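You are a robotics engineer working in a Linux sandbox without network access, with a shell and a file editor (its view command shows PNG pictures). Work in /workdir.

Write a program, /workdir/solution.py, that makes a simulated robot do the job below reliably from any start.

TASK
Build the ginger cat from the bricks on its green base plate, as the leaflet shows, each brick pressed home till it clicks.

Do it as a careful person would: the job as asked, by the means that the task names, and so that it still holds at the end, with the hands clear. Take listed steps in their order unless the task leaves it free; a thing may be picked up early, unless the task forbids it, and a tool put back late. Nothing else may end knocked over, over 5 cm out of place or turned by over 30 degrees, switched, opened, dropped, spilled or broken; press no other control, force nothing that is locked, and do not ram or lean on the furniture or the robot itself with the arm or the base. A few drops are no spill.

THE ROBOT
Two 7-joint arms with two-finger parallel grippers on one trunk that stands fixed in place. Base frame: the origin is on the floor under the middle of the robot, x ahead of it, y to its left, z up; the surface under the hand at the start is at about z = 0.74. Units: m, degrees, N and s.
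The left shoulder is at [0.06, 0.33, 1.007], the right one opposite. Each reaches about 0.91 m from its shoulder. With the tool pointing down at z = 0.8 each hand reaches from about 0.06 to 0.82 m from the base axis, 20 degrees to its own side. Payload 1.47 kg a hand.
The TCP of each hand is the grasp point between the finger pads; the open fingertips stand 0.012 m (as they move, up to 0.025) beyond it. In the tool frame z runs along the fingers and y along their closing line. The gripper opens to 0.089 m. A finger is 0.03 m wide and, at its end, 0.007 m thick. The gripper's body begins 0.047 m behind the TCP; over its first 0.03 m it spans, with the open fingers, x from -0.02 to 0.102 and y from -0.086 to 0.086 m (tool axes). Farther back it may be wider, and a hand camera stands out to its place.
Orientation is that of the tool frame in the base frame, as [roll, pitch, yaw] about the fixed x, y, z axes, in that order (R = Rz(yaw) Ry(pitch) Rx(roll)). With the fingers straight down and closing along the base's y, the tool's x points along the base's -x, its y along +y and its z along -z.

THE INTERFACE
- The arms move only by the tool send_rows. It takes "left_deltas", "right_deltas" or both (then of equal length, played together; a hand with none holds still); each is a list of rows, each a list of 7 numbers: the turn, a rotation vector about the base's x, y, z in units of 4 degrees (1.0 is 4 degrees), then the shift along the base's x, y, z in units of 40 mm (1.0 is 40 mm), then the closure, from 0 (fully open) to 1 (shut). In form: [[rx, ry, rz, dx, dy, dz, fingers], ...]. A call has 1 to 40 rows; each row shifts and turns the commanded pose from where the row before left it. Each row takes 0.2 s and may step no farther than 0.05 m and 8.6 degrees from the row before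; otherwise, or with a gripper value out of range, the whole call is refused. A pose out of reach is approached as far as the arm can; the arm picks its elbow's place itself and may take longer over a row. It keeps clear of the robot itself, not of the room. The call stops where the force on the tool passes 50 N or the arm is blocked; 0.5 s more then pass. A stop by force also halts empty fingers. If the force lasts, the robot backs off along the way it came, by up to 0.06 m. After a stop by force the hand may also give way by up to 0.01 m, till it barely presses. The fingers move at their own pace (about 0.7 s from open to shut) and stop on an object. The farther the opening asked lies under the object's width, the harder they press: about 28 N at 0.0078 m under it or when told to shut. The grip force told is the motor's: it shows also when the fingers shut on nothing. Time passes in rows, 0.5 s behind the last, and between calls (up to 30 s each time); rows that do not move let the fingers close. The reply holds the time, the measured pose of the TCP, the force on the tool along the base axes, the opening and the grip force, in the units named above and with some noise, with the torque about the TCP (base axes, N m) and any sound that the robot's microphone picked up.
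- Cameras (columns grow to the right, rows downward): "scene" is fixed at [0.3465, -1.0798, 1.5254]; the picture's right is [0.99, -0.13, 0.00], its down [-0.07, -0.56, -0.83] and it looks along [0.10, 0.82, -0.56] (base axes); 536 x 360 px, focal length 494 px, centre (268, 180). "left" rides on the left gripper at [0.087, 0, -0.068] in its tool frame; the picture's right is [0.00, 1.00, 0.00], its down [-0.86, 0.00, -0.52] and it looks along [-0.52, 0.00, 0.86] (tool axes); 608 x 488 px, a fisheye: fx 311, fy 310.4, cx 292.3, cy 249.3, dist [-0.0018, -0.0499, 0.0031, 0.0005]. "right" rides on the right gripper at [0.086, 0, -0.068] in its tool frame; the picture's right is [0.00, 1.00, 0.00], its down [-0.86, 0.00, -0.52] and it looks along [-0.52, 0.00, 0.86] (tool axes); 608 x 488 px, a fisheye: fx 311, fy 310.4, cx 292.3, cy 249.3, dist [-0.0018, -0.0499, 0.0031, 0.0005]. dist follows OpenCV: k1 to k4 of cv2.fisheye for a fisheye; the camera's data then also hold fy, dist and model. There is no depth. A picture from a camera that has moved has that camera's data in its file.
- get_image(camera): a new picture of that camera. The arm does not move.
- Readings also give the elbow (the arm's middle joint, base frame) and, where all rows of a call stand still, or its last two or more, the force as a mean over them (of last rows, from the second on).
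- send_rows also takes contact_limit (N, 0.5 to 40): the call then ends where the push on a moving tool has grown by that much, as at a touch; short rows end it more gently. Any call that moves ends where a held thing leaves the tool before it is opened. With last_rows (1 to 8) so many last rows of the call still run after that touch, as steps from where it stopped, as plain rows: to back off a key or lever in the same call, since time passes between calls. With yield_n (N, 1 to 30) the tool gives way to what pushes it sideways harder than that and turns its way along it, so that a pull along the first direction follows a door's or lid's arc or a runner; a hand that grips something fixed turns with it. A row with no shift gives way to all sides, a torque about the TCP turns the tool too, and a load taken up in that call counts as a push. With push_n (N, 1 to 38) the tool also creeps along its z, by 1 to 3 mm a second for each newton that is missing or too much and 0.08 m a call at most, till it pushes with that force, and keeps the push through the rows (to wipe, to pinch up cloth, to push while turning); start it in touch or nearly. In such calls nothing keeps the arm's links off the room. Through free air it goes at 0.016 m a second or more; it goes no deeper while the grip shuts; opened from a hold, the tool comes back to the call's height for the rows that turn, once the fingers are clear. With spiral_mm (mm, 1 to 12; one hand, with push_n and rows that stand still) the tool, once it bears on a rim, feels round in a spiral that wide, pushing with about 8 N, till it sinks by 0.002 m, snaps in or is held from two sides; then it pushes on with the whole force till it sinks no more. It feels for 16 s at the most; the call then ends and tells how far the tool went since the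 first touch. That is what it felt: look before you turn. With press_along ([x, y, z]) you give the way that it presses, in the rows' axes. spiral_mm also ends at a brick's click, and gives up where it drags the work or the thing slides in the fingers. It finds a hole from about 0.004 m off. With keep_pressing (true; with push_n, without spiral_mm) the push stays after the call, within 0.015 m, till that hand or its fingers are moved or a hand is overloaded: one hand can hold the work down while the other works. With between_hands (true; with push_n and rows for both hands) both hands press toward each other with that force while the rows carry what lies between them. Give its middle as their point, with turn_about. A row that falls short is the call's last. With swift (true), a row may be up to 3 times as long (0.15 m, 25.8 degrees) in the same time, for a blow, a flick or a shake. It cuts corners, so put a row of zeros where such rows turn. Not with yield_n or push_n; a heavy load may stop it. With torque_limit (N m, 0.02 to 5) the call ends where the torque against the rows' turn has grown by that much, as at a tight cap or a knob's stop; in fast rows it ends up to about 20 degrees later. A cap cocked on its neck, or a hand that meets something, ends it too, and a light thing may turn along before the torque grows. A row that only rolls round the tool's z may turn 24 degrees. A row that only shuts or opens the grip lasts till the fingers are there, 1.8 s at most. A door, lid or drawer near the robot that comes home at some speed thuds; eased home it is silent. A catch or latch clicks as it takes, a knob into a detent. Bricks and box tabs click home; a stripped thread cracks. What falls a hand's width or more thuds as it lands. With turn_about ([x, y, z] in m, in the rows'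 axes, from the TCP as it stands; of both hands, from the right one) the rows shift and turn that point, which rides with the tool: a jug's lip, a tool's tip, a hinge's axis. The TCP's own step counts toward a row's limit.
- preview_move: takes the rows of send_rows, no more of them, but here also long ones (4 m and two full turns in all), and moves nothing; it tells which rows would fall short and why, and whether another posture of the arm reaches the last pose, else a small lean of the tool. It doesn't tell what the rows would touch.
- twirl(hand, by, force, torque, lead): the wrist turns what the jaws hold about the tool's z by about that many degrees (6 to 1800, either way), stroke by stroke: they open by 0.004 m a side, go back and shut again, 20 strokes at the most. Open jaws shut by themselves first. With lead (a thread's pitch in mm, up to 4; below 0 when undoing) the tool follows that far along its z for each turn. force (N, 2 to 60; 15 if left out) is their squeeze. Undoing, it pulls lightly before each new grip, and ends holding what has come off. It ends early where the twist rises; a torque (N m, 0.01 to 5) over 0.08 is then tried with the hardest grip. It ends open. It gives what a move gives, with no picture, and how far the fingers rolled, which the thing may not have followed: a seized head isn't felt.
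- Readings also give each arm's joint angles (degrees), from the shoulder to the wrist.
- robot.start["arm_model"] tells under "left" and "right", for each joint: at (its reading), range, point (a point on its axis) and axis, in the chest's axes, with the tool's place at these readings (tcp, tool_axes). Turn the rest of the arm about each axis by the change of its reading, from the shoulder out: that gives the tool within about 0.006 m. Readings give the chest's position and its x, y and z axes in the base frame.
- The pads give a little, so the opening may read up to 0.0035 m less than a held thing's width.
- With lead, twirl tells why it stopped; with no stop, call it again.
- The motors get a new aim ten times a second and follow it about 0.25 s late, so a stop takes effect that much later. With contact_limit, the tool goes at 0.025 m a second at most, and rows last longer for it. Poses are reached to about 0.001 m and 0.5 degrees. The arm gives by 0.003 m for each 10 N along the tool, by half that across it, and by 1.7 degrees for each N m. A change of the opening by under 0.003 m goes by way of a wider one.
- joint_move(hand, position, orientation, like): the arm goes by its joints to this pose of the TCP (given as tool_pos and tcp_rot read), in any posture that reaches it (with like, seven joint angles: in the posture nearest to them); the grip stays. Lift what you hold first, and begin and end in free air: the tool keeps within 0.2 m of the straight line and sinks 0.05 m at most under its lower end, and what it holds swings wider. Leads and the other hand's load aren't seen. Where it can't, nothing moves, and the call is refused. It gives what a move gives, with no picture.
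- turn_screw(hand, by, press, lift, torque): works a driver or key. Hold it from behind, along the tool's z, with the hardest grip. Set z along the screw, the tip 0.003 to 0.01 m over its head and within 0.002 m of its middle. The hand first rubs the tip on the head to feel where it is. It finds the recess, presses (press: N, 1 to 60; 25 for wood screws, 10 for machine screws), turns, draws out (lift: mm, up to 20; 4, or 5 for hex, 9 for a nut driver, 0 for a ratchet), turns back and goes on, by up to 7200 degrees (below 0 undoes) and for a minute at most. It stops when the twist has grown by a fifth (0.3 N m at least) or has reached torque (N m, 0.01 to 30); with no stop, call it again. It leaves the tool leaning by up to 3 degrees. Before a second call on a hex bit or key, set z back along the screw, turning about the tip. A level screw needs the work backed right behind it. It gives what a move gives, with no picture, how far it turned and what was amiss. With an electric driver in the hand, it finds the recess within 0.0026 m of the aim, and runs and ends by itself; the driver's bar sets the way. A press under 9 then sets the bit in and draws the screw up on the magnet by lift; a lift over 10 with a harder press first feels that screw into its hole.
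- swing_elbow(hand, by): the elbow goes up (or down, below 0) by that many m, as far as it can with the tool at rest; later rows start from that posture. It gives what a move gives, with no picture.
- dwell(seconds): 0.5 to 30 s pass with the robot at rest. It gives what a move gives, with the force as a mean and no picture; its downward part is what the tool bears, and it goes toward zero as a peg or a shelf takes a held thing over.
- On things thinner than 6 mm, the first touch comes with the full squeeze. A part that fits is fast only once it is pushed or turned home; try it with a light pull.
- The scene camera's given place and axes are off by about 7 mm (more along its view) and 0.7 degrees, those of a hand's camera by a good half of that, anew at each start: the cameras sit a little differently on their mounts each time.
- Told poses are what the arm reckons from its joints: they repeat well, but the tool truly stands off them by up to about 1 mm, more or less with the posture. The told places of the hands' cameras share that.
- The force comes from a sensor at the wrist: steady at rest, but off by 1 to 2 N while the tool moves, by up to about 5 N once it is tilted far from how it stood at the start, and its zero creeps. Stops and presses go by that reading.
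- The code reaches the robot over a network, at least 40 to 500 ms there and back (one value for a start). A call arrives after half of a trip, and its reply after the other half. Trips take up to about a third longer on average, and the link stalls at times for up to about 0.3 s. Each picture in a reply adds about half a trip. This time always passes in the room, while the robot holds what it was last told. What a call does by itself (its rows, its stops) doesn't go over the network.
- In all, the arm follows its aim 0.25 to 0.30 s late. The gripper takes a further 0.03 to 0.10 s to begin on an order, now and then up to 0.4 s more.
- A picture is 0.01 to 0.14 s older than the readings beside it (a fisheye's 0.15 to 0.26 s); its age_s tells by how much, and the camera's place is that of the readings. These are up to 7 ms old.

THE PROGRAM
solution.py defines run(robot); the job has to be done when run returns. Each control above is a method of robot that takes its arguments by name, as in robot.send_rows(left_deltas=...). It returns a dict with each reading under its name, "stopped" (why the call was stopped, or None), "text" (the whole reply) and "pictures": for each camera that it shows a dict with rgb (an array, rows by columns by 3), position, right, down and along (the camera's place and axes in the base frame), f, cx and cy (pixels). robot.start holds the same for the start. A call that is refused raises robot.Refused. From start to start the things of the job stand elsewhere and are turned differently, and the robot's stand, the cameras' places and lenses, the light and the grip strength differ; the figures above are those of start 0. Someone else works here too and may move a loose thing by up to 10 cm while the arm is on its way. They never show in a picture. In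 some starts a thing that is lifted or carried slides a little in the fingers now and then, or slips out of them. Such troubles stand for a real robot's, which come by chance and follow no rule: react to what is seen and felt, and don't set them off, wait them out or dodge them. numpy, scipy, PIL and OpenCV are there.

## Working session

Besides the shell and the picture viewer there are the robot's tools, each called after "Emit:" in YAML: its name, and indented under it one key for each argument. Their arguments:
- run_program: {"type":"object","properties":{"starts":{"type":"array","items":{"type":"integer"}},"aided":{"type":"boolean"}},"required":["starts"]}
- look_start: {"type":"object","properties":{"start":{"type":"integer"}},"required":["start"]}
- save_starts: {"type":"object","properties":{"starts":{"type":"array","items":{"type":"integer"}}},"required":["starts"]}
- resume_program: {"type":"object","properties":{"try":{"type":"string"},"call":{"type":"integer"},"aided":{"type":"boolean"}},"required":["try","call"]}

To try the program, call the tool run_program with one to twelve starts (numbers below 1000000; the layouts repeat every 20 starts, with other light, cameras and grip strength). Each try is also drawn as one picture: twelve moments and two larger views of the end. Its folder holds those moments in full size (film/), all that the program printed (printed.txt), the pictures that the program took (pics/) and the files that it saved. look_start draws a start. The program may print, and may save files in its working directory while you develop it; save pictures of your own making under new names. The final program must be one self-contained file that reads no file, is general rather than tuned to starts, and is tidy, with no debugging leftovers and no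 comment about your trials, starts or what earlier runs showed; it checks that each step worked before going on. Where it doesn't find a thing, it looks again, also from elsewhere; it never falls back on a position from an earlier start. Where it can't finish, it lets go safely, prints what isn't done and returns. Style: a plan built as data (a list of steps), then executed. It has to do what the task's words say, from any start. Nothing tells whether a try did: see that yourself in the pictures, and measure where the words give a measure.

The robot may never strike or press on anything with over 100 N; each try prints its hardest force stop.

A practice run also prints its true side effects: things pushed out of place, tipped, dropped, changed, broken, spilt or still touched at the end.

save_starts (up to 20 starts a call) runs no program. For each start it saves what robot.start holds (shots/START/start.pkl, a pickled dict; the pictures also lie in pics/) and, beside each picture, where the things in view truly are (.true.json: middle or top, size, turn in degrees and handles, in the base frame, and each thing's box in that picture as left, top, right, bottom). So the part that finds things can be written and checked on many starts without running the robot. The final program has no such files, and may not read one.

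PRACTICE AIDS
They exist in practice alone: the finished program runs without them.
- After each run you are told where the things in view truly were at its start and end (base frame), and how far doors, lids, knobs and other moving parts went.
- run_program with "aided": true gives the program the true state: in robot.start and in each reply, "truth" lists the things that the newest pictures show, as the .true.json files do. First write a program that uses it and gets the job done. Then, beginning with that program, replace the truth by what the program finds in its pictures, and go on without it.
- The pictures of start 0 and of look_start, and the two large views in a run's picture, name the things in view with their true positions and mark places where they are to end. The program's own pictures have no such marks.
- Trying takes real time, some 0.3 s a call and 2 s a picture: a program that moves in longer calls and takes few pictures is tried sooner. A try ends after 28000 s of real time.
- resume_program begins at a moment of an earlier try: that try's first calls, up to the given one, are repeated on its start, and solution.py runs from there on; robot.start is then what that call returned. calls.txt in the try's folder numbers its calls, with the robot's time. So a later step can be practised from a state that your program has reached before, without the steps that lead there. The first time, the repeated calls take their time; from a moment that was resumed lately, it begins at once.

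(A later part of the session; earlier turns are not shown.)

View /workdir/m.png

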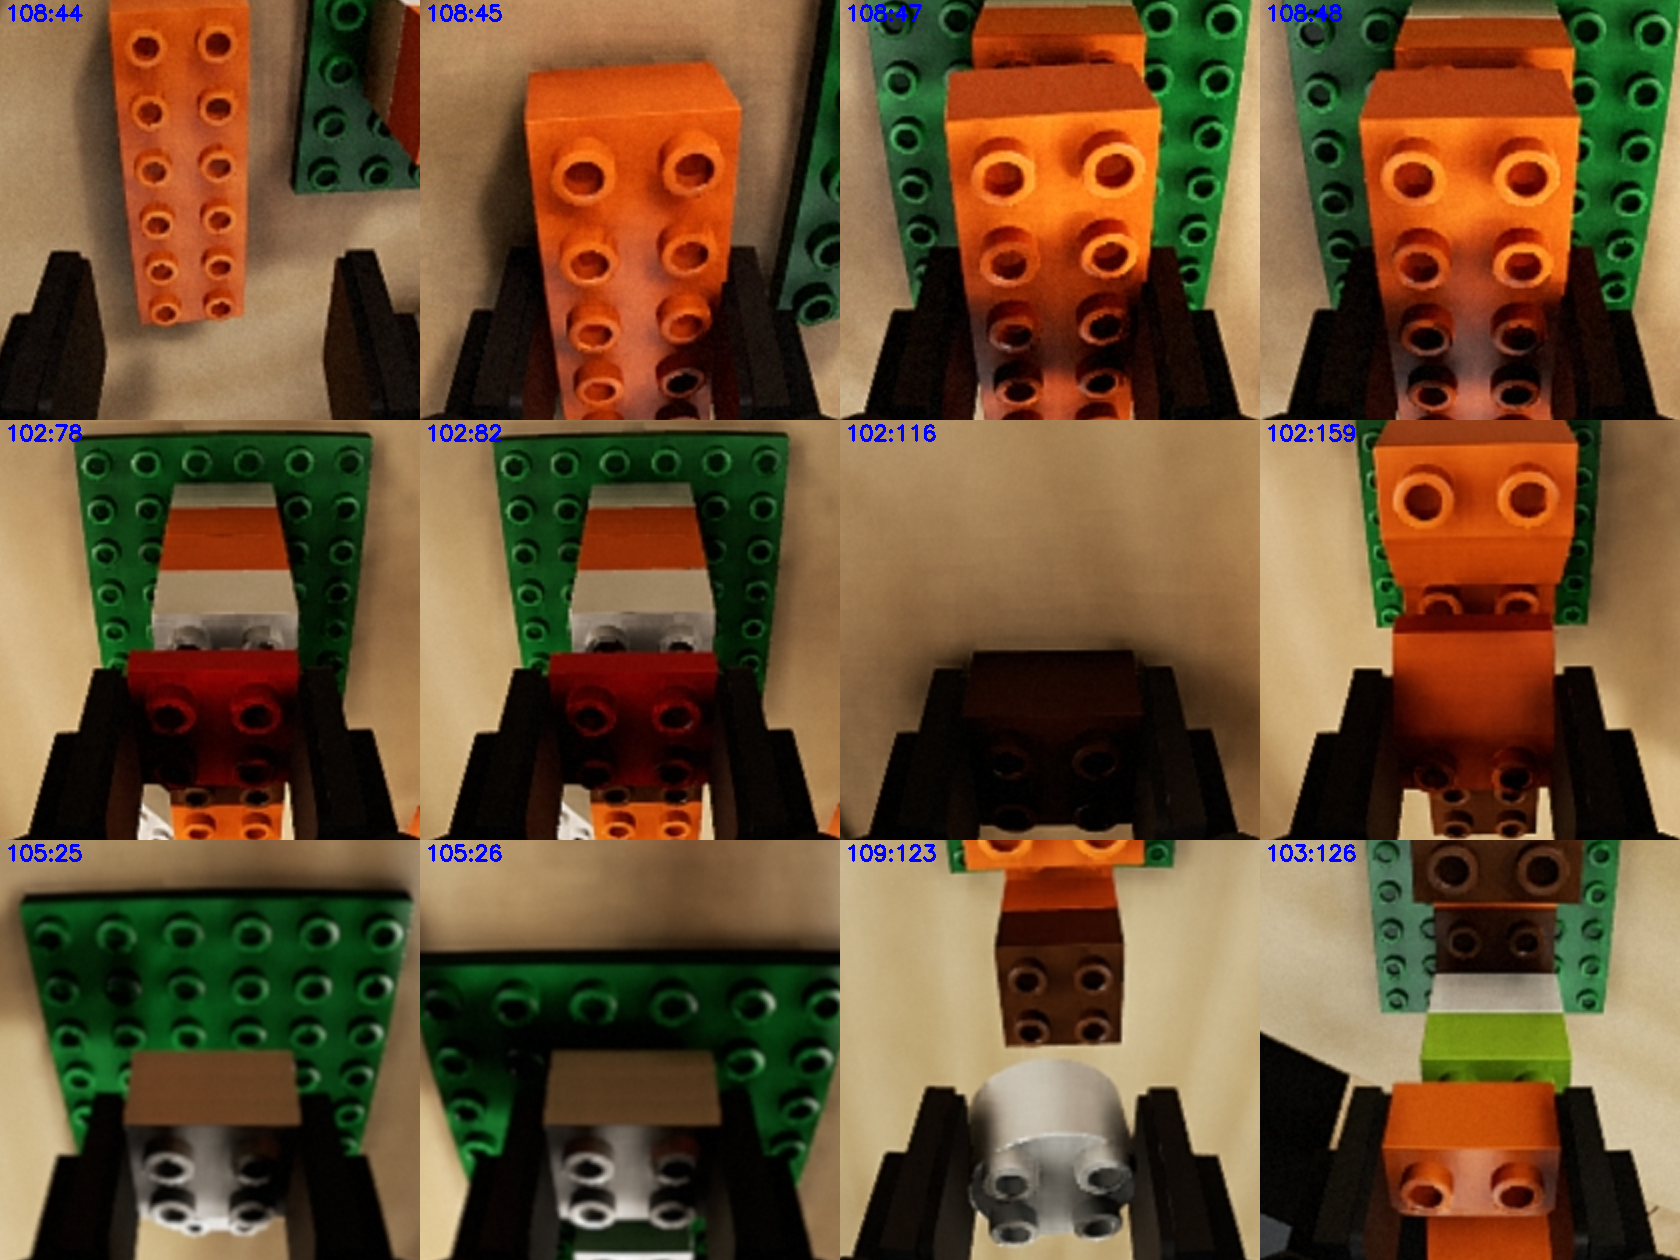

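```bash
cd /workdir; wc dev/p*.py; cat dev/p1_vision.py
```

```text
  375  2220 16358 dev/p1_vision.py
  273  1724 13384 dev/p2_find.py
  185  1074  9205 dev/p3_arm.py
  541  3070 27633 dev/p4_job.py
   25    90  1225 dev/presses.py
 1399  8178 67805 total
"""Build the brick cat of the leaflet on its base plate.

Things are found by fitting edge models of them to the pictures of the hand cameras. Each hand camera is
calibrated on the base plate. A held brick and the model are measured in one picture, lined up, and the brick is
pressed straight down until it clicks.
"""
from collections import Counter, namedtuple
from contextlib import suppress
from itertools import chain

import cv2
import numpy as np
from scipy.optimize import least_squares
from scipy.spatial.transform import Rotation

# ---------------------------------------------------------------------------------------------------- the plan

PITCH, BRICK, FLAT, PLAY = 0.016, 0.0192, 0.0064, 0.0004
STUD_HEIGHT, STUD_RADIUS, STUD_BORE = 0.0043, 0.0046, 0.0029
TABLE = 0.74

# along: the brick's middle in studs from the plate's middle, toward the head; height: its foot above the plate;
# turn: degrees about the vertical; studs: how many it is pressed onto; hold: their middle, in studs along the brick;
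# beside: a neighbour stands on its head side.
Step = namedtuple("Step", "panel colour shape along height turn studs hold beside", defaults=(0, 4, 0, False))
PLAN = [
    Step(2, "white", "2x2", 2, 0),
    Step(2, "white", "2x2", -2, 0),
    Step(3, "orange", "2x2", 2, BRICK),
    Step(3, "orange", "2x2", -2, BRICK),
    Step(4, "orange", "2x6", 0, 2 * BRICK, studs=8),
    Step(5, "white", "2x2", 2, 3 * BRICK),
    Step(5, "brown", "2x2", 0, 3 * BRICK, beside=True),
    Step(5, "orange", "2x2", -2, 3 * BRICK, beside=True),
    Step(6, "red", "flat", 2, 4 * BRICK),
    Step(6, "orange", "2x2", -3, 4 * BRICK, studs=2, hold=0.5),
    Step(7, "white", "2x4", 2, 4 * BRICK + FLAT),
    Step(7, "brown", "2x2", -3, 5 * BRICK),
    Step(8, "lime", "1x2", 3.5, 5 * BRICK + FLAT, studs=2),
    Step(8, "orange", "2x2", 2, 5 * BRICK + FLAT, beside=True),
    Step(8, "lime", "1x2", 0.5, 5 * BRICK + FLAT, studs=2, beside=True),
    Step(9, "orange", "slope", 3, 6 * BRICK + FLAT, turn=180),
    Step(9, "orange", "slope", 1, 6 * BRICK + FLAT, beside=True),
    Step(9, "white", "round", -3, 6 * BRICK),
]
KINDS = {(step.colour, step.shape) for step in PLAN}

# ---------------------------------------------------------------------------------------------------- geometry

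EX, EY, EZ = np.eye(3)


def pose(place=(0, 0, 0), turn=(0, 0, 0)):
    """4x4 pose from a place and a rotation vector in degrees."""
    m = np.eye(4)
    m[:3, :3] = Rotation.from_rotvec(np.array(turn, float), degrees=True).as_matrix()
    m[:3, 3] = place
    return m


def upright(x, y, z, yaw):
    return pose((x, y, z), (0, 0, yaw))


def raised(m, height):
    return pose(height * EZ) @ m


def turned(m, angles):
    return [m @ upright(0, 0, 0, angle) for angle in angles]


def apply(m, points):
    return np.asarray(points) @ m[:3, :3].T + m[:3, 3]


def turn_of(m):
    return Rotation.from_matrix(m[:3, :3]).as_rotvec(degrees=True)


def bearing(v):
    return np.degrees(np.arctan2(v[1], v[0]))


def yaw_of(m):
    return bearing(m[:3, 0])


def level(m):
    return upright(*m[:3, 3], yaw_of(m))


def direction(angle):
    return np.array([np.cos(np.radians(angle)), np.sin(np.radians(angle)), 0])


def wrap(angle, period=360):
    return (angle + period / 2) % period - period / 2


def unit(v):
    return v / np.maximum(np.linalg.norm(v, axis=-1, keepdims=True), 1e-12)


def grid(*axes):
    return np.stack(np.meshgrid(*axes, indexing="ij"), -1).reshape(-1, len(axes))


def spread(half, step):
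    """Values from -half to half, at most a step apart, zero among them."""
    return np.linspace(-half, half, 2 * int(np.ceil(half / step)) + 1)


inv, norm = np.linalg.inv, np.linalg.norm


def line_samples(a, b, side1, side2, step):
    """Edge samples, each: point, tangent and the outward normals of the two faces that meet there."""
    a, b = np.array(a, float), np.array(b, float)
    count = max(1, int(round(norm(b - a) / step)))
    return [(a + (b - a) * (i + 0.5) / count, unit(b - a), side1, side2) for i in range(count)]


def ring_samples(centre, radius, face, step, wall=False):
    count = 4 * int(np.ceil(np.pi * radius / 2 / step))
    spokes = [direction(360 * (i + 0.5) / count) for i in range(count)]
    return [(centre + radius * s, np.cross(EZ, s), face, s if wall else face) for s in spokes]


class Shape:
    """Edge model of a brick. Origin: middle of its foot; x along its columns of studs; a slope falls toward +x."""
    STEP = 0.0025

    def __init__(self, columns, rows, height, symmetry, form="box"):
        self.symmetry, self.height = symmetry, height
        a, b = self.half = np.array([columns, rows]) * PITCH / 2 - PLAY / 2
        self.studs = (grid(range(columns), range(rows)) - (np.array([columns, rows]) - 1) / 2) * PITCH
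        profile = [(-a, PLAY / 2), (a, PLAY / 2), (a, height), (-a, height)]
        if form == "slope":
            profile[2:3] = [(a, 0.004), (0, height)]
            self.studs = self.studs[self.studs[:, 0] < 0]
        profile = np.array([(x, 0, z) for x, z in profile])
        normals = unit(np.cross(EY, np.roll(profile, -1, 0) - profile))
        planes = [(*n, n @ p) for n, p in zip(normals, profile)] + [(*EY, b), (*-EY, b)]
        corners = [p + s * b * EY for p in profile for s in (-1, 1)]
        edges = []
        if form == "round":
            edges += ring_samples(0 * EZ, a, -EZ, self.STEP, True) + ring_samples(height * EZ, a, EZ, self.STEP, True)
            planes += [(*direction(t), a) for t in range(15, 360, 30)]
            corners = [a * direction(t) + z * EZ for t in range(0, 360, 30) for z in (0, height)]
        else:
            for i, p in enumerate(profile):
                edges += line_samples(p - b * EY, p + b * EY, normals[i], normals[i - 1], self.STEP)
                for side in (-EY, EY):
                    edges += line_samples(profile[i - 1] + b * side, p + b * side, normals[i - 1], side, self.STEP)
        outline = len(edges)
        for x, y in self.studs:
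            for radius in (STUD_RADIUS, STUD_BORE):
                edges += ring_samples(np.array([x, y, height + STUD_HEIGHT]), radius, EZ, self.STEP)
        self.edges = np.array(edges)
        self.outline = np.arange(len(edges)) < outline
        self.planes, self.corners = np.array(planes), np.array(corners)
        self.middle = np.array([0, 0, height / 2])

    def hides(self, place, eye, points):
        """Which of the points this brick, at that place, hides from the eye."""
        back = inv(place)
        points, eye = apply(back, points), apply(back, eye)
        hidden = solid_hides(self.planes, eye, points)
        low = ~hidden & (points[:, 2] < self.height + STUD_HEIGHT - 0.0005)
        if eye[2] > self.height + 0.02 and low.any():
            slant = (eye - points[low])[:, :2] / (eye - points[low])[:, 2:]
            for z in (self.height + STUD_HEIGHT / 2, self.height + STUD_HEIGHT):
                passing = points[low, :2] + slant * (z - points[low, 2:])
                hidden[low] |= norm(passing[:, None] - self.studs, axis=2).min(1) < STUD_RADIUS + 0.0005
        return hidden


def solid_hides(planes, eye, points):
    """Which lines from the points to the eye cross the convex solid."""
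    outside = points @ planes[:, :3].T - (planes[:, 3] + 0.0003)
    rate = unit(eye - points) @ planes[:, :3].T + 1e-12
    crossing = -outside / rate
    enter = np.where(rate < 0, crossing, -np.inf).max(1)
    leave = np.where(rate > 0, crossing, np.inf).min(1)
    return leave > np.maximum(enter, 0.003)


def box_planes(low, high):
    return np.c_[np.vstack([np.eye(3), -np.eye(3)]), np.r_[high, -np.array(low)]]


SHAPES = {
    "2x2": Shape(2, 2, BRICK, 90), "2x4": Shape(4, 2, BRICK, 180), "2x6": Shape(6, 2, BRICK, 180),
    "1x2": Shape(1, 2, BRICK, 180), "flat": Shape(2, 2, FLAT, 90), "slope": Shape(2, 2, BRICK, 360, "slope"),
    "round": Shape(2, 2, BRICK, 90, "round"),
}
PLATE = Shape(8, 6, FLAT, 180)


def finger_reach(opening):
    """How far the fingertips stand beyond the TCP."""
    return np.interp(opening, [0, 0.016, 0.032, 0.049, 0.0615, 0.089], [0.0246, 0.025, 0.0247, 0.023, 0.0208, 0.0122])


# ---------------------------------------------------------------------------------------------------- pictures

def sample(image, pixels):
    """Bilinear values of the image at an array of pixels (rows, columns, 2)."""
    return cv2.remap(image, np.asarray(pixels, np.float32), None, cv2.INTER_LINEAR)


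def gradients(rgb, gamma):
    image = cv2.GaussianBlur(255 * (rgb.astype(np.float32) / 255 + 0.02) ** gamma, (0, 0), 0.6)
    return cv2.Scharr(image, -1, 1, 0, scale=1 / 32), cv2.Scharr(image, -1, 0, 1, scale=1 / 32)


class View:
    """A picture of a hand camera with its geometry and its edges.

    Edges are told from noise on a perceptual scale (grain) and located in near-linear light (gx, gy), where blur
    does not shift them.
    """

    def __init__(self, picture, tool, opening, mount):
        self.rgb, self.tool, self.opening = picture["rgb"], tool, opening
        self.camera = tool @ mount
        self.focal = np.array([picture["f"], picture["fy"]])
        self.centre = np.array([picture["cx"], picture["cy"]])
        self.lens = np.r_[np.array(picture["dist"])[::-1], 1]
        self.gx, self.gy = gradients(self.rgb, 1.8)
        gx, gy = gradients(self.rgb, 0.75)
        xx, xy, yy = (gx * gx).sum(2), (gx * gy).sum(2), (gy * gy).sum(2)
        self.power = xx + yy
        self.faint = 2 + 1.5 * float(np.sqrt(np.percentile(self.power[40:280, 120:480], 40)))
        level = self.power + self.faint ** 2 + 0.3 * cv2.GaussianBlur(self.power, (0, 0), 2)
        self.grain = {0: np.dstack([(xx - yy) / level, 2 * xy / level])}

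    @property
    def eye(self):
        return self.camera[:3, 3]

    def project(self, points, camera=None):
        camera = self.camera if camera is None else camera
        p = (np.asarray(points) - camera[:3, 3]) @ camera[:3, :3]
        r = np.maximum(np.hypot(p[..., 0], p[..., 1]), 1e-9)
        angle = np.minimum(np.arctan2(r, p[..., 2]), 1.45)
        return self.centre + self.focal * p[..., :2] * (angle * np.polyval(self.lens, angle ** 2) / r)[..., None]

    def on_level(self, pixels, z):
        """Where the pixels' rays meet the level z."""
        p = (np.asarray(pixels, float) - self.centre) / self.focal
        bent = np.minimum(norm(p, axis=-1, keepdims=True), 1.1)
        angle = bent
        for _ in range(12):
            angle = bent / np.polyval(self.lens, angle ** 2)
        rays = np.concatenate([unit(p) * np.sin(angle), np.cos(angle)], -1) @ self.camera[:3, :3].T
        return self.eye + rays * (z - self.eye[2]) / np.minimum(rays[..., 2:], -0.01)

    def shows(self, points):
        """Which points lie in the picture and not behind the gripper."""
        pixels = self.project(points)
        shown = (pixels > 3).all(1) & (pixels < np.array(self.rgb.shape[1::-1]) - 4).all(1)
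        shown &= norm((pixels - self.centre) / self.focal, axis=1) < 0.97
        back = inv(self.tool)
        points, eye = apply(back, points), apply(back, self.eye)
        y, z = self.opening / 2 + 0.0008, finger_reach(self.opening)
        boxes = [((-0.016, y, z - 0.06), (0.016, y + 0.008, z + 0.001)),
                 ((-0.016, y, z - 0.06), (0.016, y + 0.014, z - 0.019)),
                 ((-0.02, y + 0.002, -0.06), (0.02, 0.075, z - 0.045))]
        for low, high in boxes:
            for flip in ((1, 1, 1), (1, -1, 1)):
                shown &= ~solid_hides(box_planes(low, high), eye * flip, points * flip)
        return shown & (unit(points - eye) @ (0.44, 0, 0.9) > 0)

    def across(self, points, tangents):
        """Pixels of edge samples and the unit normals of the edges there."""
        pixels = self.project(points)
        along = unit(self.project(points + 1e-4 * tangents) - pixels)
        return pixels, along[..., ::-1] * (1, -1)

    def support(self, pixels, normals, blur=0):
        """From -1 to 1: how clearly the picture has an edge with that normal at each pixel."""
        if blur not in self.grain:
            self.grain[blur] = cv2.GaussianBlur(self.grain[0], (0, 0), blur)
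        grain = sample(self.grain[blur], pixels if pixels.ndim == 3 else pixels[None]).reshape(pixels.shape)
        x, y = np.moveaxis(normals.astype(np.float32), -1, 0)
        return grain[..., 0] * (x * x - y * y) + grain[..., 1] * (2 * x * y)

    def nearest_edges(self, pixels, normals, reach):
        """Distance along each normal to the likeliest edge within reach, and how far to trust it."""
        steps = spread(reach + 1, 0.5)
        at = pixels[:, None] + steps[:, None] * normals[:, None]
        gx, gy = sample(self.gx, at), sample(self.gy, at)
        nx, ny = normals[:, 0, None, None], normals[:, 1, None, None]
        rise = cv2.blur(norm(gx * nx + gy * ny, axis=2), (3, 1))
        trust = np.maximum(self.support(at, normals[:, None]), 0)
        peak = (rise[:, 1:-1] > rise[:, :-2]) & (rise[:, 1:-1] >= rise[:, 2:])
        best = (peak * (trust * np.exp(-(steps / reach) ** 2))[:, 1:-1]).argmax(1) + 1
        rows = np.arange(len(pixels))
        before, top, after = (rise[rows, best + i] for i in (-1, 0, 1))
        fraction = np.clip(0.5 * (after - before) / np.maximum(2 * top - before - after, 1e-6), -0.5, 0.5)
        return steps[best] + fraction * (steps[1] - steps[0]), trust[rows, best] * peak[rows, best - 1]


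def facing(edges, eye):
    sight = unit(eye - edges[..., 0, :])
    return np.maximum((sight * edges[..., 2, :]).sum(-1), (sight * edges[..., 3, :]).sum(-1)) > 0.1


def moved(edges, m):
    edges = edges @ m[:3, :3].T
    edges[..., 0, :] += m[:3, 3]
    return edges


def visible_edges(view, parts, place, others=()):
    """The edge samples that the view shows of the parts (shape, pose) of a body at a place, in the body's frame."""
    edges = np.concatenate([moved(shape.edges, m) for shape, m in parts])
    world = moved(edges, place)
    keep = facing(world, view.eye) & view.shows(world[:, 0])
    for shape, m in [(shape, place @ m) for shape, m in parts] + list(others):
        keep[keep] = ~shape.hides(m, view.eye, world[keep, 0])
    return edges[keep]


def align(groups, model, leeway, reaches):
    """Robust least squares of edge samples against pictures.

    groups: (view, edges); model(x) gives for each group the body's and the camera's pose; leeway: how far each
    parameter is expected to be from zero; reaches: the search distance in pixels of each round.
    """
    leeway = np.array(leeway, float)
    x = np.zeros(len(leeway))

    def pixels(values):
        return np.concatenate([view.project(apply(body, edges[:, 0]), camera)
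                               for (view, edges), (body, camera) in zip(groups, model(values * leeway))])

    for reach in reaches:
        now = pixels(x)
        found, first = [], 0
        for (view, edges), (body, _) in zip(groups, model(x * leeway)):
            if len(edges):
                world = moved(edges, body)
                normals = view.across(world[:, 0], world[:, 1])[1]
                found.append((normals, *view.nearest_edges(now[first:first + len(edges)], normals, reach)))
                first += len(edges)
        if not found:
            break
        normals, gap, trust = (np.concatenate(column) for column in zip(*found))
        slope = np.stack([((pixels(x + 0.01 * e) - now) * normals).sum(1) / 0.01 for e in np.eye(len(x))], 1)
        change = np.zeros(len(x))
        for scale in (reach, reach / 2, reach / 3):
            weight = trust / (1 + ((gap - slope @ change) / scale) ** 2) ** 2
            change = np.linalg.solve(slope.T * weight @ slope + np.eye(len(x)), slope.T * weight @ gap - x)
        x += change
    return x * leeway


def nudge(place, x):
    """The pose shifted by x[:3] and turned by x[3:6], both in its own axes."""
    return place @ pose(x[:3], x[3:6])


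def refine(view, edges, place, leeway, reaches=(3, 2, 1.5)):
    return nudge(place, align([(view, edges)], lambda x: [(nudge(place, x), view.camera)], leeway, reaches))


def agreement(view, edges, place):
    """Mean support that the picture gives to the edges of a body at a place."""
    if len(edges) < 8:
        return 0.0
    world = moved(edges, place)
    return float(view.support(*view.across(world[:, 0], world[:, 1])).mean())
```

```bash
cd /workdir; cat dev/p2_find.py
```

```text
# ---------------------------------------------------------------------------------------------------- finding things

WORK_AREA = np.array([[0.15, -0.66], [0.88, 0.66]])
ALONE = np.eye(4)
CONVINCING = 0.27


def search(view, edges, places, half, step, chance=0.15):
    """The best of the places, each also tried shifted along its own x and y by up to half."""
    shifts = grid(spread(half[0], step), spread(half[1], step))
    blur = round(min(step, 0.002) * view.focal[0] / norm(view.eye - places[0][:3, 3])) / 2
    best = -np.inf, places[0]
    for place in places:
        world = moved(edges, place)
        world = world[facing(world, view.eye)]
        if len(world):
            pixels = view.project(world[:, 0] + (shifts @ place[:3, :2].T)[:, None])
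            scores = (view.support(pixels, view.across(world[:, 0], world[:, 1])[1], blur) - chance).sum(1)
            if scores.max() > best[0]:
                best = scores.max(), place @ pose((*shifts[scores.argmax()], 0))
    return best[1]


def silhouette(view, points, grow=0):
    """Mask of the convex outline of the points, grown or shrunk by that many pixels."""
    mask = np.zeros(view.rgb.shape[:2], np.uint8)
    hull = cv2.convexHull(np.round(view.project(points)).astype(np.int32))
    cv2.fillConvexPoly(mask, hull, 1)
    if grow:
        cv2.polylines(mask, [hull], True, int(grow > 0), 2 * abs(grow))
    return mask > 0


def level_map(view, z, steepest):
    """Points of a level, 2 mm apart, their pixels, and which of them the view shows steeply enough."""
    xs, ys = (np.arange(low, high, 0.002) for low, high in WORK_AREA.T)
    points = grid(xs, ys, [z])
    shown = norm(points[:, :2] - view.eye[:2], axis=1) < (view.eye[2] - z) * np.tan(np.radians(steepest))
    shown[shown] = view.shows(points[shown])
    points = points.reshape(len(xs), len(ys), 3)
    return points, view.project(points), shown.reshape(len(xs), len(ys))


def plate_green(rgb):
    r, g, b = np.moveaxis(rgb.astype(np.float32), -1, 0)
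    return (g > 1.15 * r + 6) & (g > b + 4) & (b - r > -0.45 * (g - r))


def guess_plate(view):
    """The place of a plate-sized rectangle that covers the most green, or None."""
    points, pixels, shown = level_map(view, TABLE + FLAT, 66)
    green = shown & plate_green(sample(view.rgb, pixels))
    votes = np.where(green, 1, -0.3 * shown).astype(np.float32)
    row, column = np.unravel_index(cv2.blur(green.astype(np.float32), (55, 55)).argmax(), green.shape)
    best = 400, None
    for yaw in range(0, 180, 2):
        c, s, _ = direction(yaw)
        to_map = np.array([[c, s, column - 80 * (c + s)], [-s, c, row - 80 * (c - s)]])
        patch = cv2.warpAffine(votes, to_map, (161, 161), flags=cv2.WARP_INVERSE_MAP | cv2.INTER_LINEAR)
        _, score, _, at = cv2.minMaxLoc(cv2.boxFilter(patch, -1, (49, 65), normalize=False))
        if score > best[0]:
            y, x = to_map @ (*at, 1) * 0.002
            best = score, upright(points[0, 0, 0] + x, points[0, 0, 1] + y, TABLE, yaw)
    return best[1]


def fit_model(view, parts, guess, others=(), rough=False):
    """Pose and agreement of the plate with the bricks on it, near a guess. rough: the camera is not calibrated."""
    edges = visible_edges(view, parts, guess, others)
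    if len(edges) < 150:
        return guess, 0.0
    few = edges[::1 + len(edges) // 500 * 2]
    places = [raised(p, lift) for p in turned(guess, spread(5.6, 1.4)) for lift in spread(0.012 * rough, 0.003)]
    leeway = (0.003, 0.003, 0.005, 0.5, 0.5, 2) if rough else (0.003, 0.003, 0.001, 0.1, 0.1, 2)
    place = refine(view, edges, search(view, few, places, (0.008, 0.008), 0.0014), leeway, (4, 3, 2))
    place = search(view, edges, [place], (3 * PITCH, 3 * PITCH), 1.01 * PITCH)
    edges = visible_edges(view, parts, place, others)
    place = refine(view, edges, place, leeway, (2, 1.5, 1.5))
    return place, agreement(view, edges, place)


def fit_mount(mount, views, places):
    """How a camera sits on its mount, given where the plate seems to be in its views.

    Returns the camera's pose in the tool's frame, the plate's pose and the worst view's misfit in pixels.
    """
    marks = grid(spread(PLATE.half[0], 0.04), spread(PLATE.half[1], 0.05), [FLAT])
    shown = [marks[view.shows(apply(place, marks))] for view, place in zip(views, places)]
    seen = [view.project(apply(place, points)) for view, place, points in zip(views, places, shown)]
    leeway = np.array([0.004, 0.004, 0.007, 0.5, 0.5, 0.5, 0.05, 0.05, 10])

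    def model(x):
        x = x * leeway
        return nudge(mount, x), upright(*(places[-1][:2, 3] + x[6:8]), TABLE, yaw_of(places[-1]) + x[8])

    def misfits(x):
        camera, plate = model(x)
        return [(view.project(apply(plate, points), view.tool @ camera) - pixels).ravel()
                for view, points, pixels in zip(views, shown, seen)]

    best = least_squares(lambda x: np.concatenate(misfits(x) + [x]), np.zeros(9)).x
    return (*model(best), max(np.sqrt(np.mean(misfit ** 2)) for misfit in misfits(best)))


def fit_held(view, shape, held, lifted):
    """Pose of a held brick in the tool's frame, near the last known one, and its agreement.

    One picture tells distance poorly, so height and tilt are changed only once the brick has plainly slid.
    """
    body, guess = SHAPES[shape], view.tool @ held
    spin = 8 if shape == "round" else 0

    def fit(places, leeway):
        place = search(view, visible_edges(view, [(body, ALONE)], guess), places, (0.007, 0.0008), 0.0008)
        edges = visible_edges(view, [(body, ALONE)], place)
        place = refine(view, edges, place, leeway, (3, 2, 1.5, 1.5))
        return inv(guess) @ place, agreement(view, edges, place)

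    change, quality = fit(turned(guess, spread(spin, 2)), (0.002, 0.001, 0.0001, 0.1, 0.2, 1 + spin / 4))
    trace("held", change[:3, 3] * 1000, turn_of(change), quality)  # DEV
    if lifted:
        slides = grid([0], [0], spread(0.006, 0.0015), [0], spread(15, 3), spread(spin, 4))
        slide, better = fit([nudge(guess, x) for x in slides], (0.002, 0.001, 0.002, 0.3, 3, 1 + spin / 4))
        trace("   free", slide[:3, 3] * 1000, turn_of(slide), better)  # DEV
        if better > quality + (0.03 if abs(change[0, 3]) > 0.0012 or abs(turn_of(slide)[1]) > 2.8 else 0.12):
            change, quality = slide, better
            trace("   SLID")  # DEV
    return held @ change, quality


class Brick:
    """A loose brick as one picture shows it."""

    def __init__(self, view, shape, place):
        self.shape, self.place, self.colour = shape, place, None
        self.body = SHAPES[shape]
        edges = visible_edges(view, [(self.body, ALONE)], place)
        self.agreement = agreement(view, edges, place)
        self.studs = agreement(view, edges[edges[:, 0, 2] > self.body.height + 0.001], place)
        self.score = len(edges) * (self.agreement - 0.25)
        self.distance = norm(view.eye - self.middle)

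    @property
    def kind(self):
        return self.colour, self.shape

    @property
    def middle(self):
        return apply(self.place, self.body.middle)

    @property
    def corners(self):
        return apply(self.place, self.body.corners)

    def gap(self, point):
        """Distance from the brick's body to a point."""
        size = (*self.body.half, self.body.height / 2)
        return norm(np.maximum(abs(apply(inv(self.place), point) - self.body.middle) - size, 0), axis=-1)

    def overlaps(self, other):
        return min(self.gap(other.middle), other.gap(self.middle)) < 0.0075


def best_of(bricks):
    return max(bricks, key=lambda brick: brick.score, default=None)


def colours_of(view, brick):
    """The colours that a brick may have. Its most vivid pixels count, against the table round it: that discounts
    glare and shade."""
    ring = brick.middle * (1, 1, 0) + [(brick.body.half.max() + 0.02) * direction(t) + TABLE * EZ for t in range(0, 360, 10)]
    ring = ring[view.shows(ring) & ~brick.body.hides(brick.place, view.eye, ring)]
    smooth = cv2.GaussianBlur(view.rgb, (0, 0), 0.7)
    inside = smooth[silhouette(view, brick.corners, -1)]
    if len(ring) < 6 or len(inside) < 30:
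        return []
    around = sample(smooth, view.project(ring)[None])[0]
    if plate_green(inside).mean() > 0.5 or plate_green(around).mean() > 0.6:
        return []
    r, g, b = ((inside / np.percentile(around[:, 0] + 0.1, 65)) ** 2.2 + 0.002).T
    most, least = np.maximum(r, g), np.minimum(g, b)
    if np.percentile(g / r, 8) > 0.55:
        return ["lime" if np.percentile(least / most, 15) < 0.17 else "white"]
    vivid = most - least >= np.percentile(most - least, 60)
    if np.median((most - least)[vivid]) < 0.35:
        return ["brown"]
    hue = np.median(((g - b) / np.maximum(r - b, 0.001))[vivid])
    return ["red"] * int(hue < 0.1) + ["orange"] * int(hue > 0.03)


def fit_brick(view, shape, guess, half, turn, step):
    body = SHAPES[shape]
    place = search(view, body.edges[::2], turned(guess, range(0, body.symmetry, turn)), (half, half), step)
    edges = visible_edges(view, [(body, ALONE)], place)
    return Brick(view, shape, refine(view, edges, place, (0.003, 0.003, 0.0003, 0, 0, 5), (3, 2, 1.5, 1.5)))


def identify(view, spot):
    """The brick that best explains the picture round a spot, or None: small shapes first, then others on their studs."""
    fits = [fit_brick(view, shape, upright(*spot[:2], TABLE, 0), 0.018, 10, 0.0018) for shape in ("flat", "2x2", "1x2", "round")]
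    if best_of(fits).score < 0:
        return None
    for shape in ("2x2", "1x2", "slope", "2x4", "2x6"):
        fits.append(fit_brick(view, shape, best_of(fits[1:]).place, 2.5 * PITCH, 90, 0.51 * PITCH))
    colours = colours_of(view, best_of(fits))
    for brick in fits:
        brick.colour = next((colour for colour in colours if (colour, brick.shape) in KINDS), None)
    return best_of(brick for brick in fits if brick.colour and brick.agreement > 0.3 and brick.studs > 0.15)


def find_bricks(view, known):
    """The loose bricks that a view shows whole; known: (shape, pose) of the things that are something else."""
    points, pixels, shown = level_map(view, TABLE + 0.017, 54)
    shown = cv2.erode(shown.astype(np.uint8), np.ones((3, 3), np.uint8)) > 0
    untried = cv2.erode(shown.astype(np.uint8), np.ones((11, 11), np.uint8)) > 0
    sharp = np.minimum(norm(view.grain[0], axis=2) / 0.65, 1) ** 4
    ways = sample(unit(view.grain[0]), pixels)
    for shape, place in known:
        sharp[silhouette(view, apply(place, shape.corners), 6)] = 0
    bricks = []
    for _ in range(30):
        amount = sample(sharp, pixels) * shown
        one_way = norm(cv2.GaussianBlur(ways * amount[..., None], (0, 0), 6), axis=2)
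        busy = (cv2.GaussianBlur(amount, (0, 0), 6) - one_way) * untried
        if busy.max() < 0.1:
            break
        spot = points.reshape(-1, 3)[busy.argmax()]
        untried &= norm(points - spot, axis=2) > 0.022
        brick = identify(view, spot)
        if brick:
            sharp[silhouette(view, brick.corners, 6)] = 0
            bricks.append(brick)
    return [a for a in bricks
            if view.shows(a.corners).mean() > 0.8 and not any(b.score > a.score and a.overlaps(b) for b in bricks)]


class Leaflet:
    """Edge model of the leaning A3 leaflet with its ruled panels. Origin: middle of its foot; x points to its back."""

    def __init__(self):
        up, face = np.array([0.5, 0, 0.866]), np.array([-0.866, 0, 0.5])
        lines = [((-0.21, v), (0.21, v)) for v in (0, 0, 0.297)]
        lines += [((y, 0), (y, 0.297)) for y in (-0.21, 0.21)]
        lines += [((-0.2, v), (0.2, v)) for v in (0.008, 0.094, 0.181, 0.267)]
        lines += [((y, 0.094), (y, 0.267)) for y in (-0.1005, 0, 0.1005)]
        lines += [((y, 0.008), (y, 0.094)) for y in (-0.05, 0.1005)]
        self.edges = np.array([edge for (y0, v0), (y1, v1) in lines
                               for edge in line_samples(y0 * EY + v0 * up, y1 * EY + v1 * up, face, face, 0.015)])
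        self.corners = np.array([(x, y, z) for x, z in ((0, 0), (0.149, 0.257), (0.17, 0)) for y in spread(0.21, 0.06)])
        self.points = grid(spread(0.21, 0.015), np.linspace(0, 0.297, 21)) @ np.array([EY, up])


LEAFLET = Leaflet()


def find_leaflet(views):
    """The leaflet's pose, or None: a coarse search over the far part of the table, then a fit."""
    spots = grid(np.arange(0.45, 1.0, 0.008), np.arange(-0.6, 0.6, 0.016), [TABLE])
    guesses = []
    for yaw in range(-40, 41, 2):
        edges = moved(LEAFLET.edges[::4], upright(0, 0, 0, yaw))
        total = sum(view.support(*view.across(spots[:, None] + edges[:, 0], edges[:, 1]), 3).sum(1) for view in views)
        guesses += [(total[i], upright(*spots[i], yaw)) for i in np.argsort(total)[-2:]]
    best = 10, None
    for _, guess in sorted(guesses, key=lambda g: -g[0])[:8]:
        groups = [(view, LEAFLET.edges[view.shows(apply(guess, LEAFLET.edges[:, 0]))]) for view in views]
        place = nudge(guess, align(groups, lambda x: [(nudge(guess, x), view.camera) for view in views],
                                   (0.01, 0.01, 0.002, 0, 0.5, 2), (6, 4, 3, 2)))
        score = sum(len(edges) * (agreement(view, edges, place) - CONVINCING) for view, edges in groups)
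        if score > best[0]:
            best = score, place
    trace("leaflet score", best[0])  # DEV
    return best[1]
```

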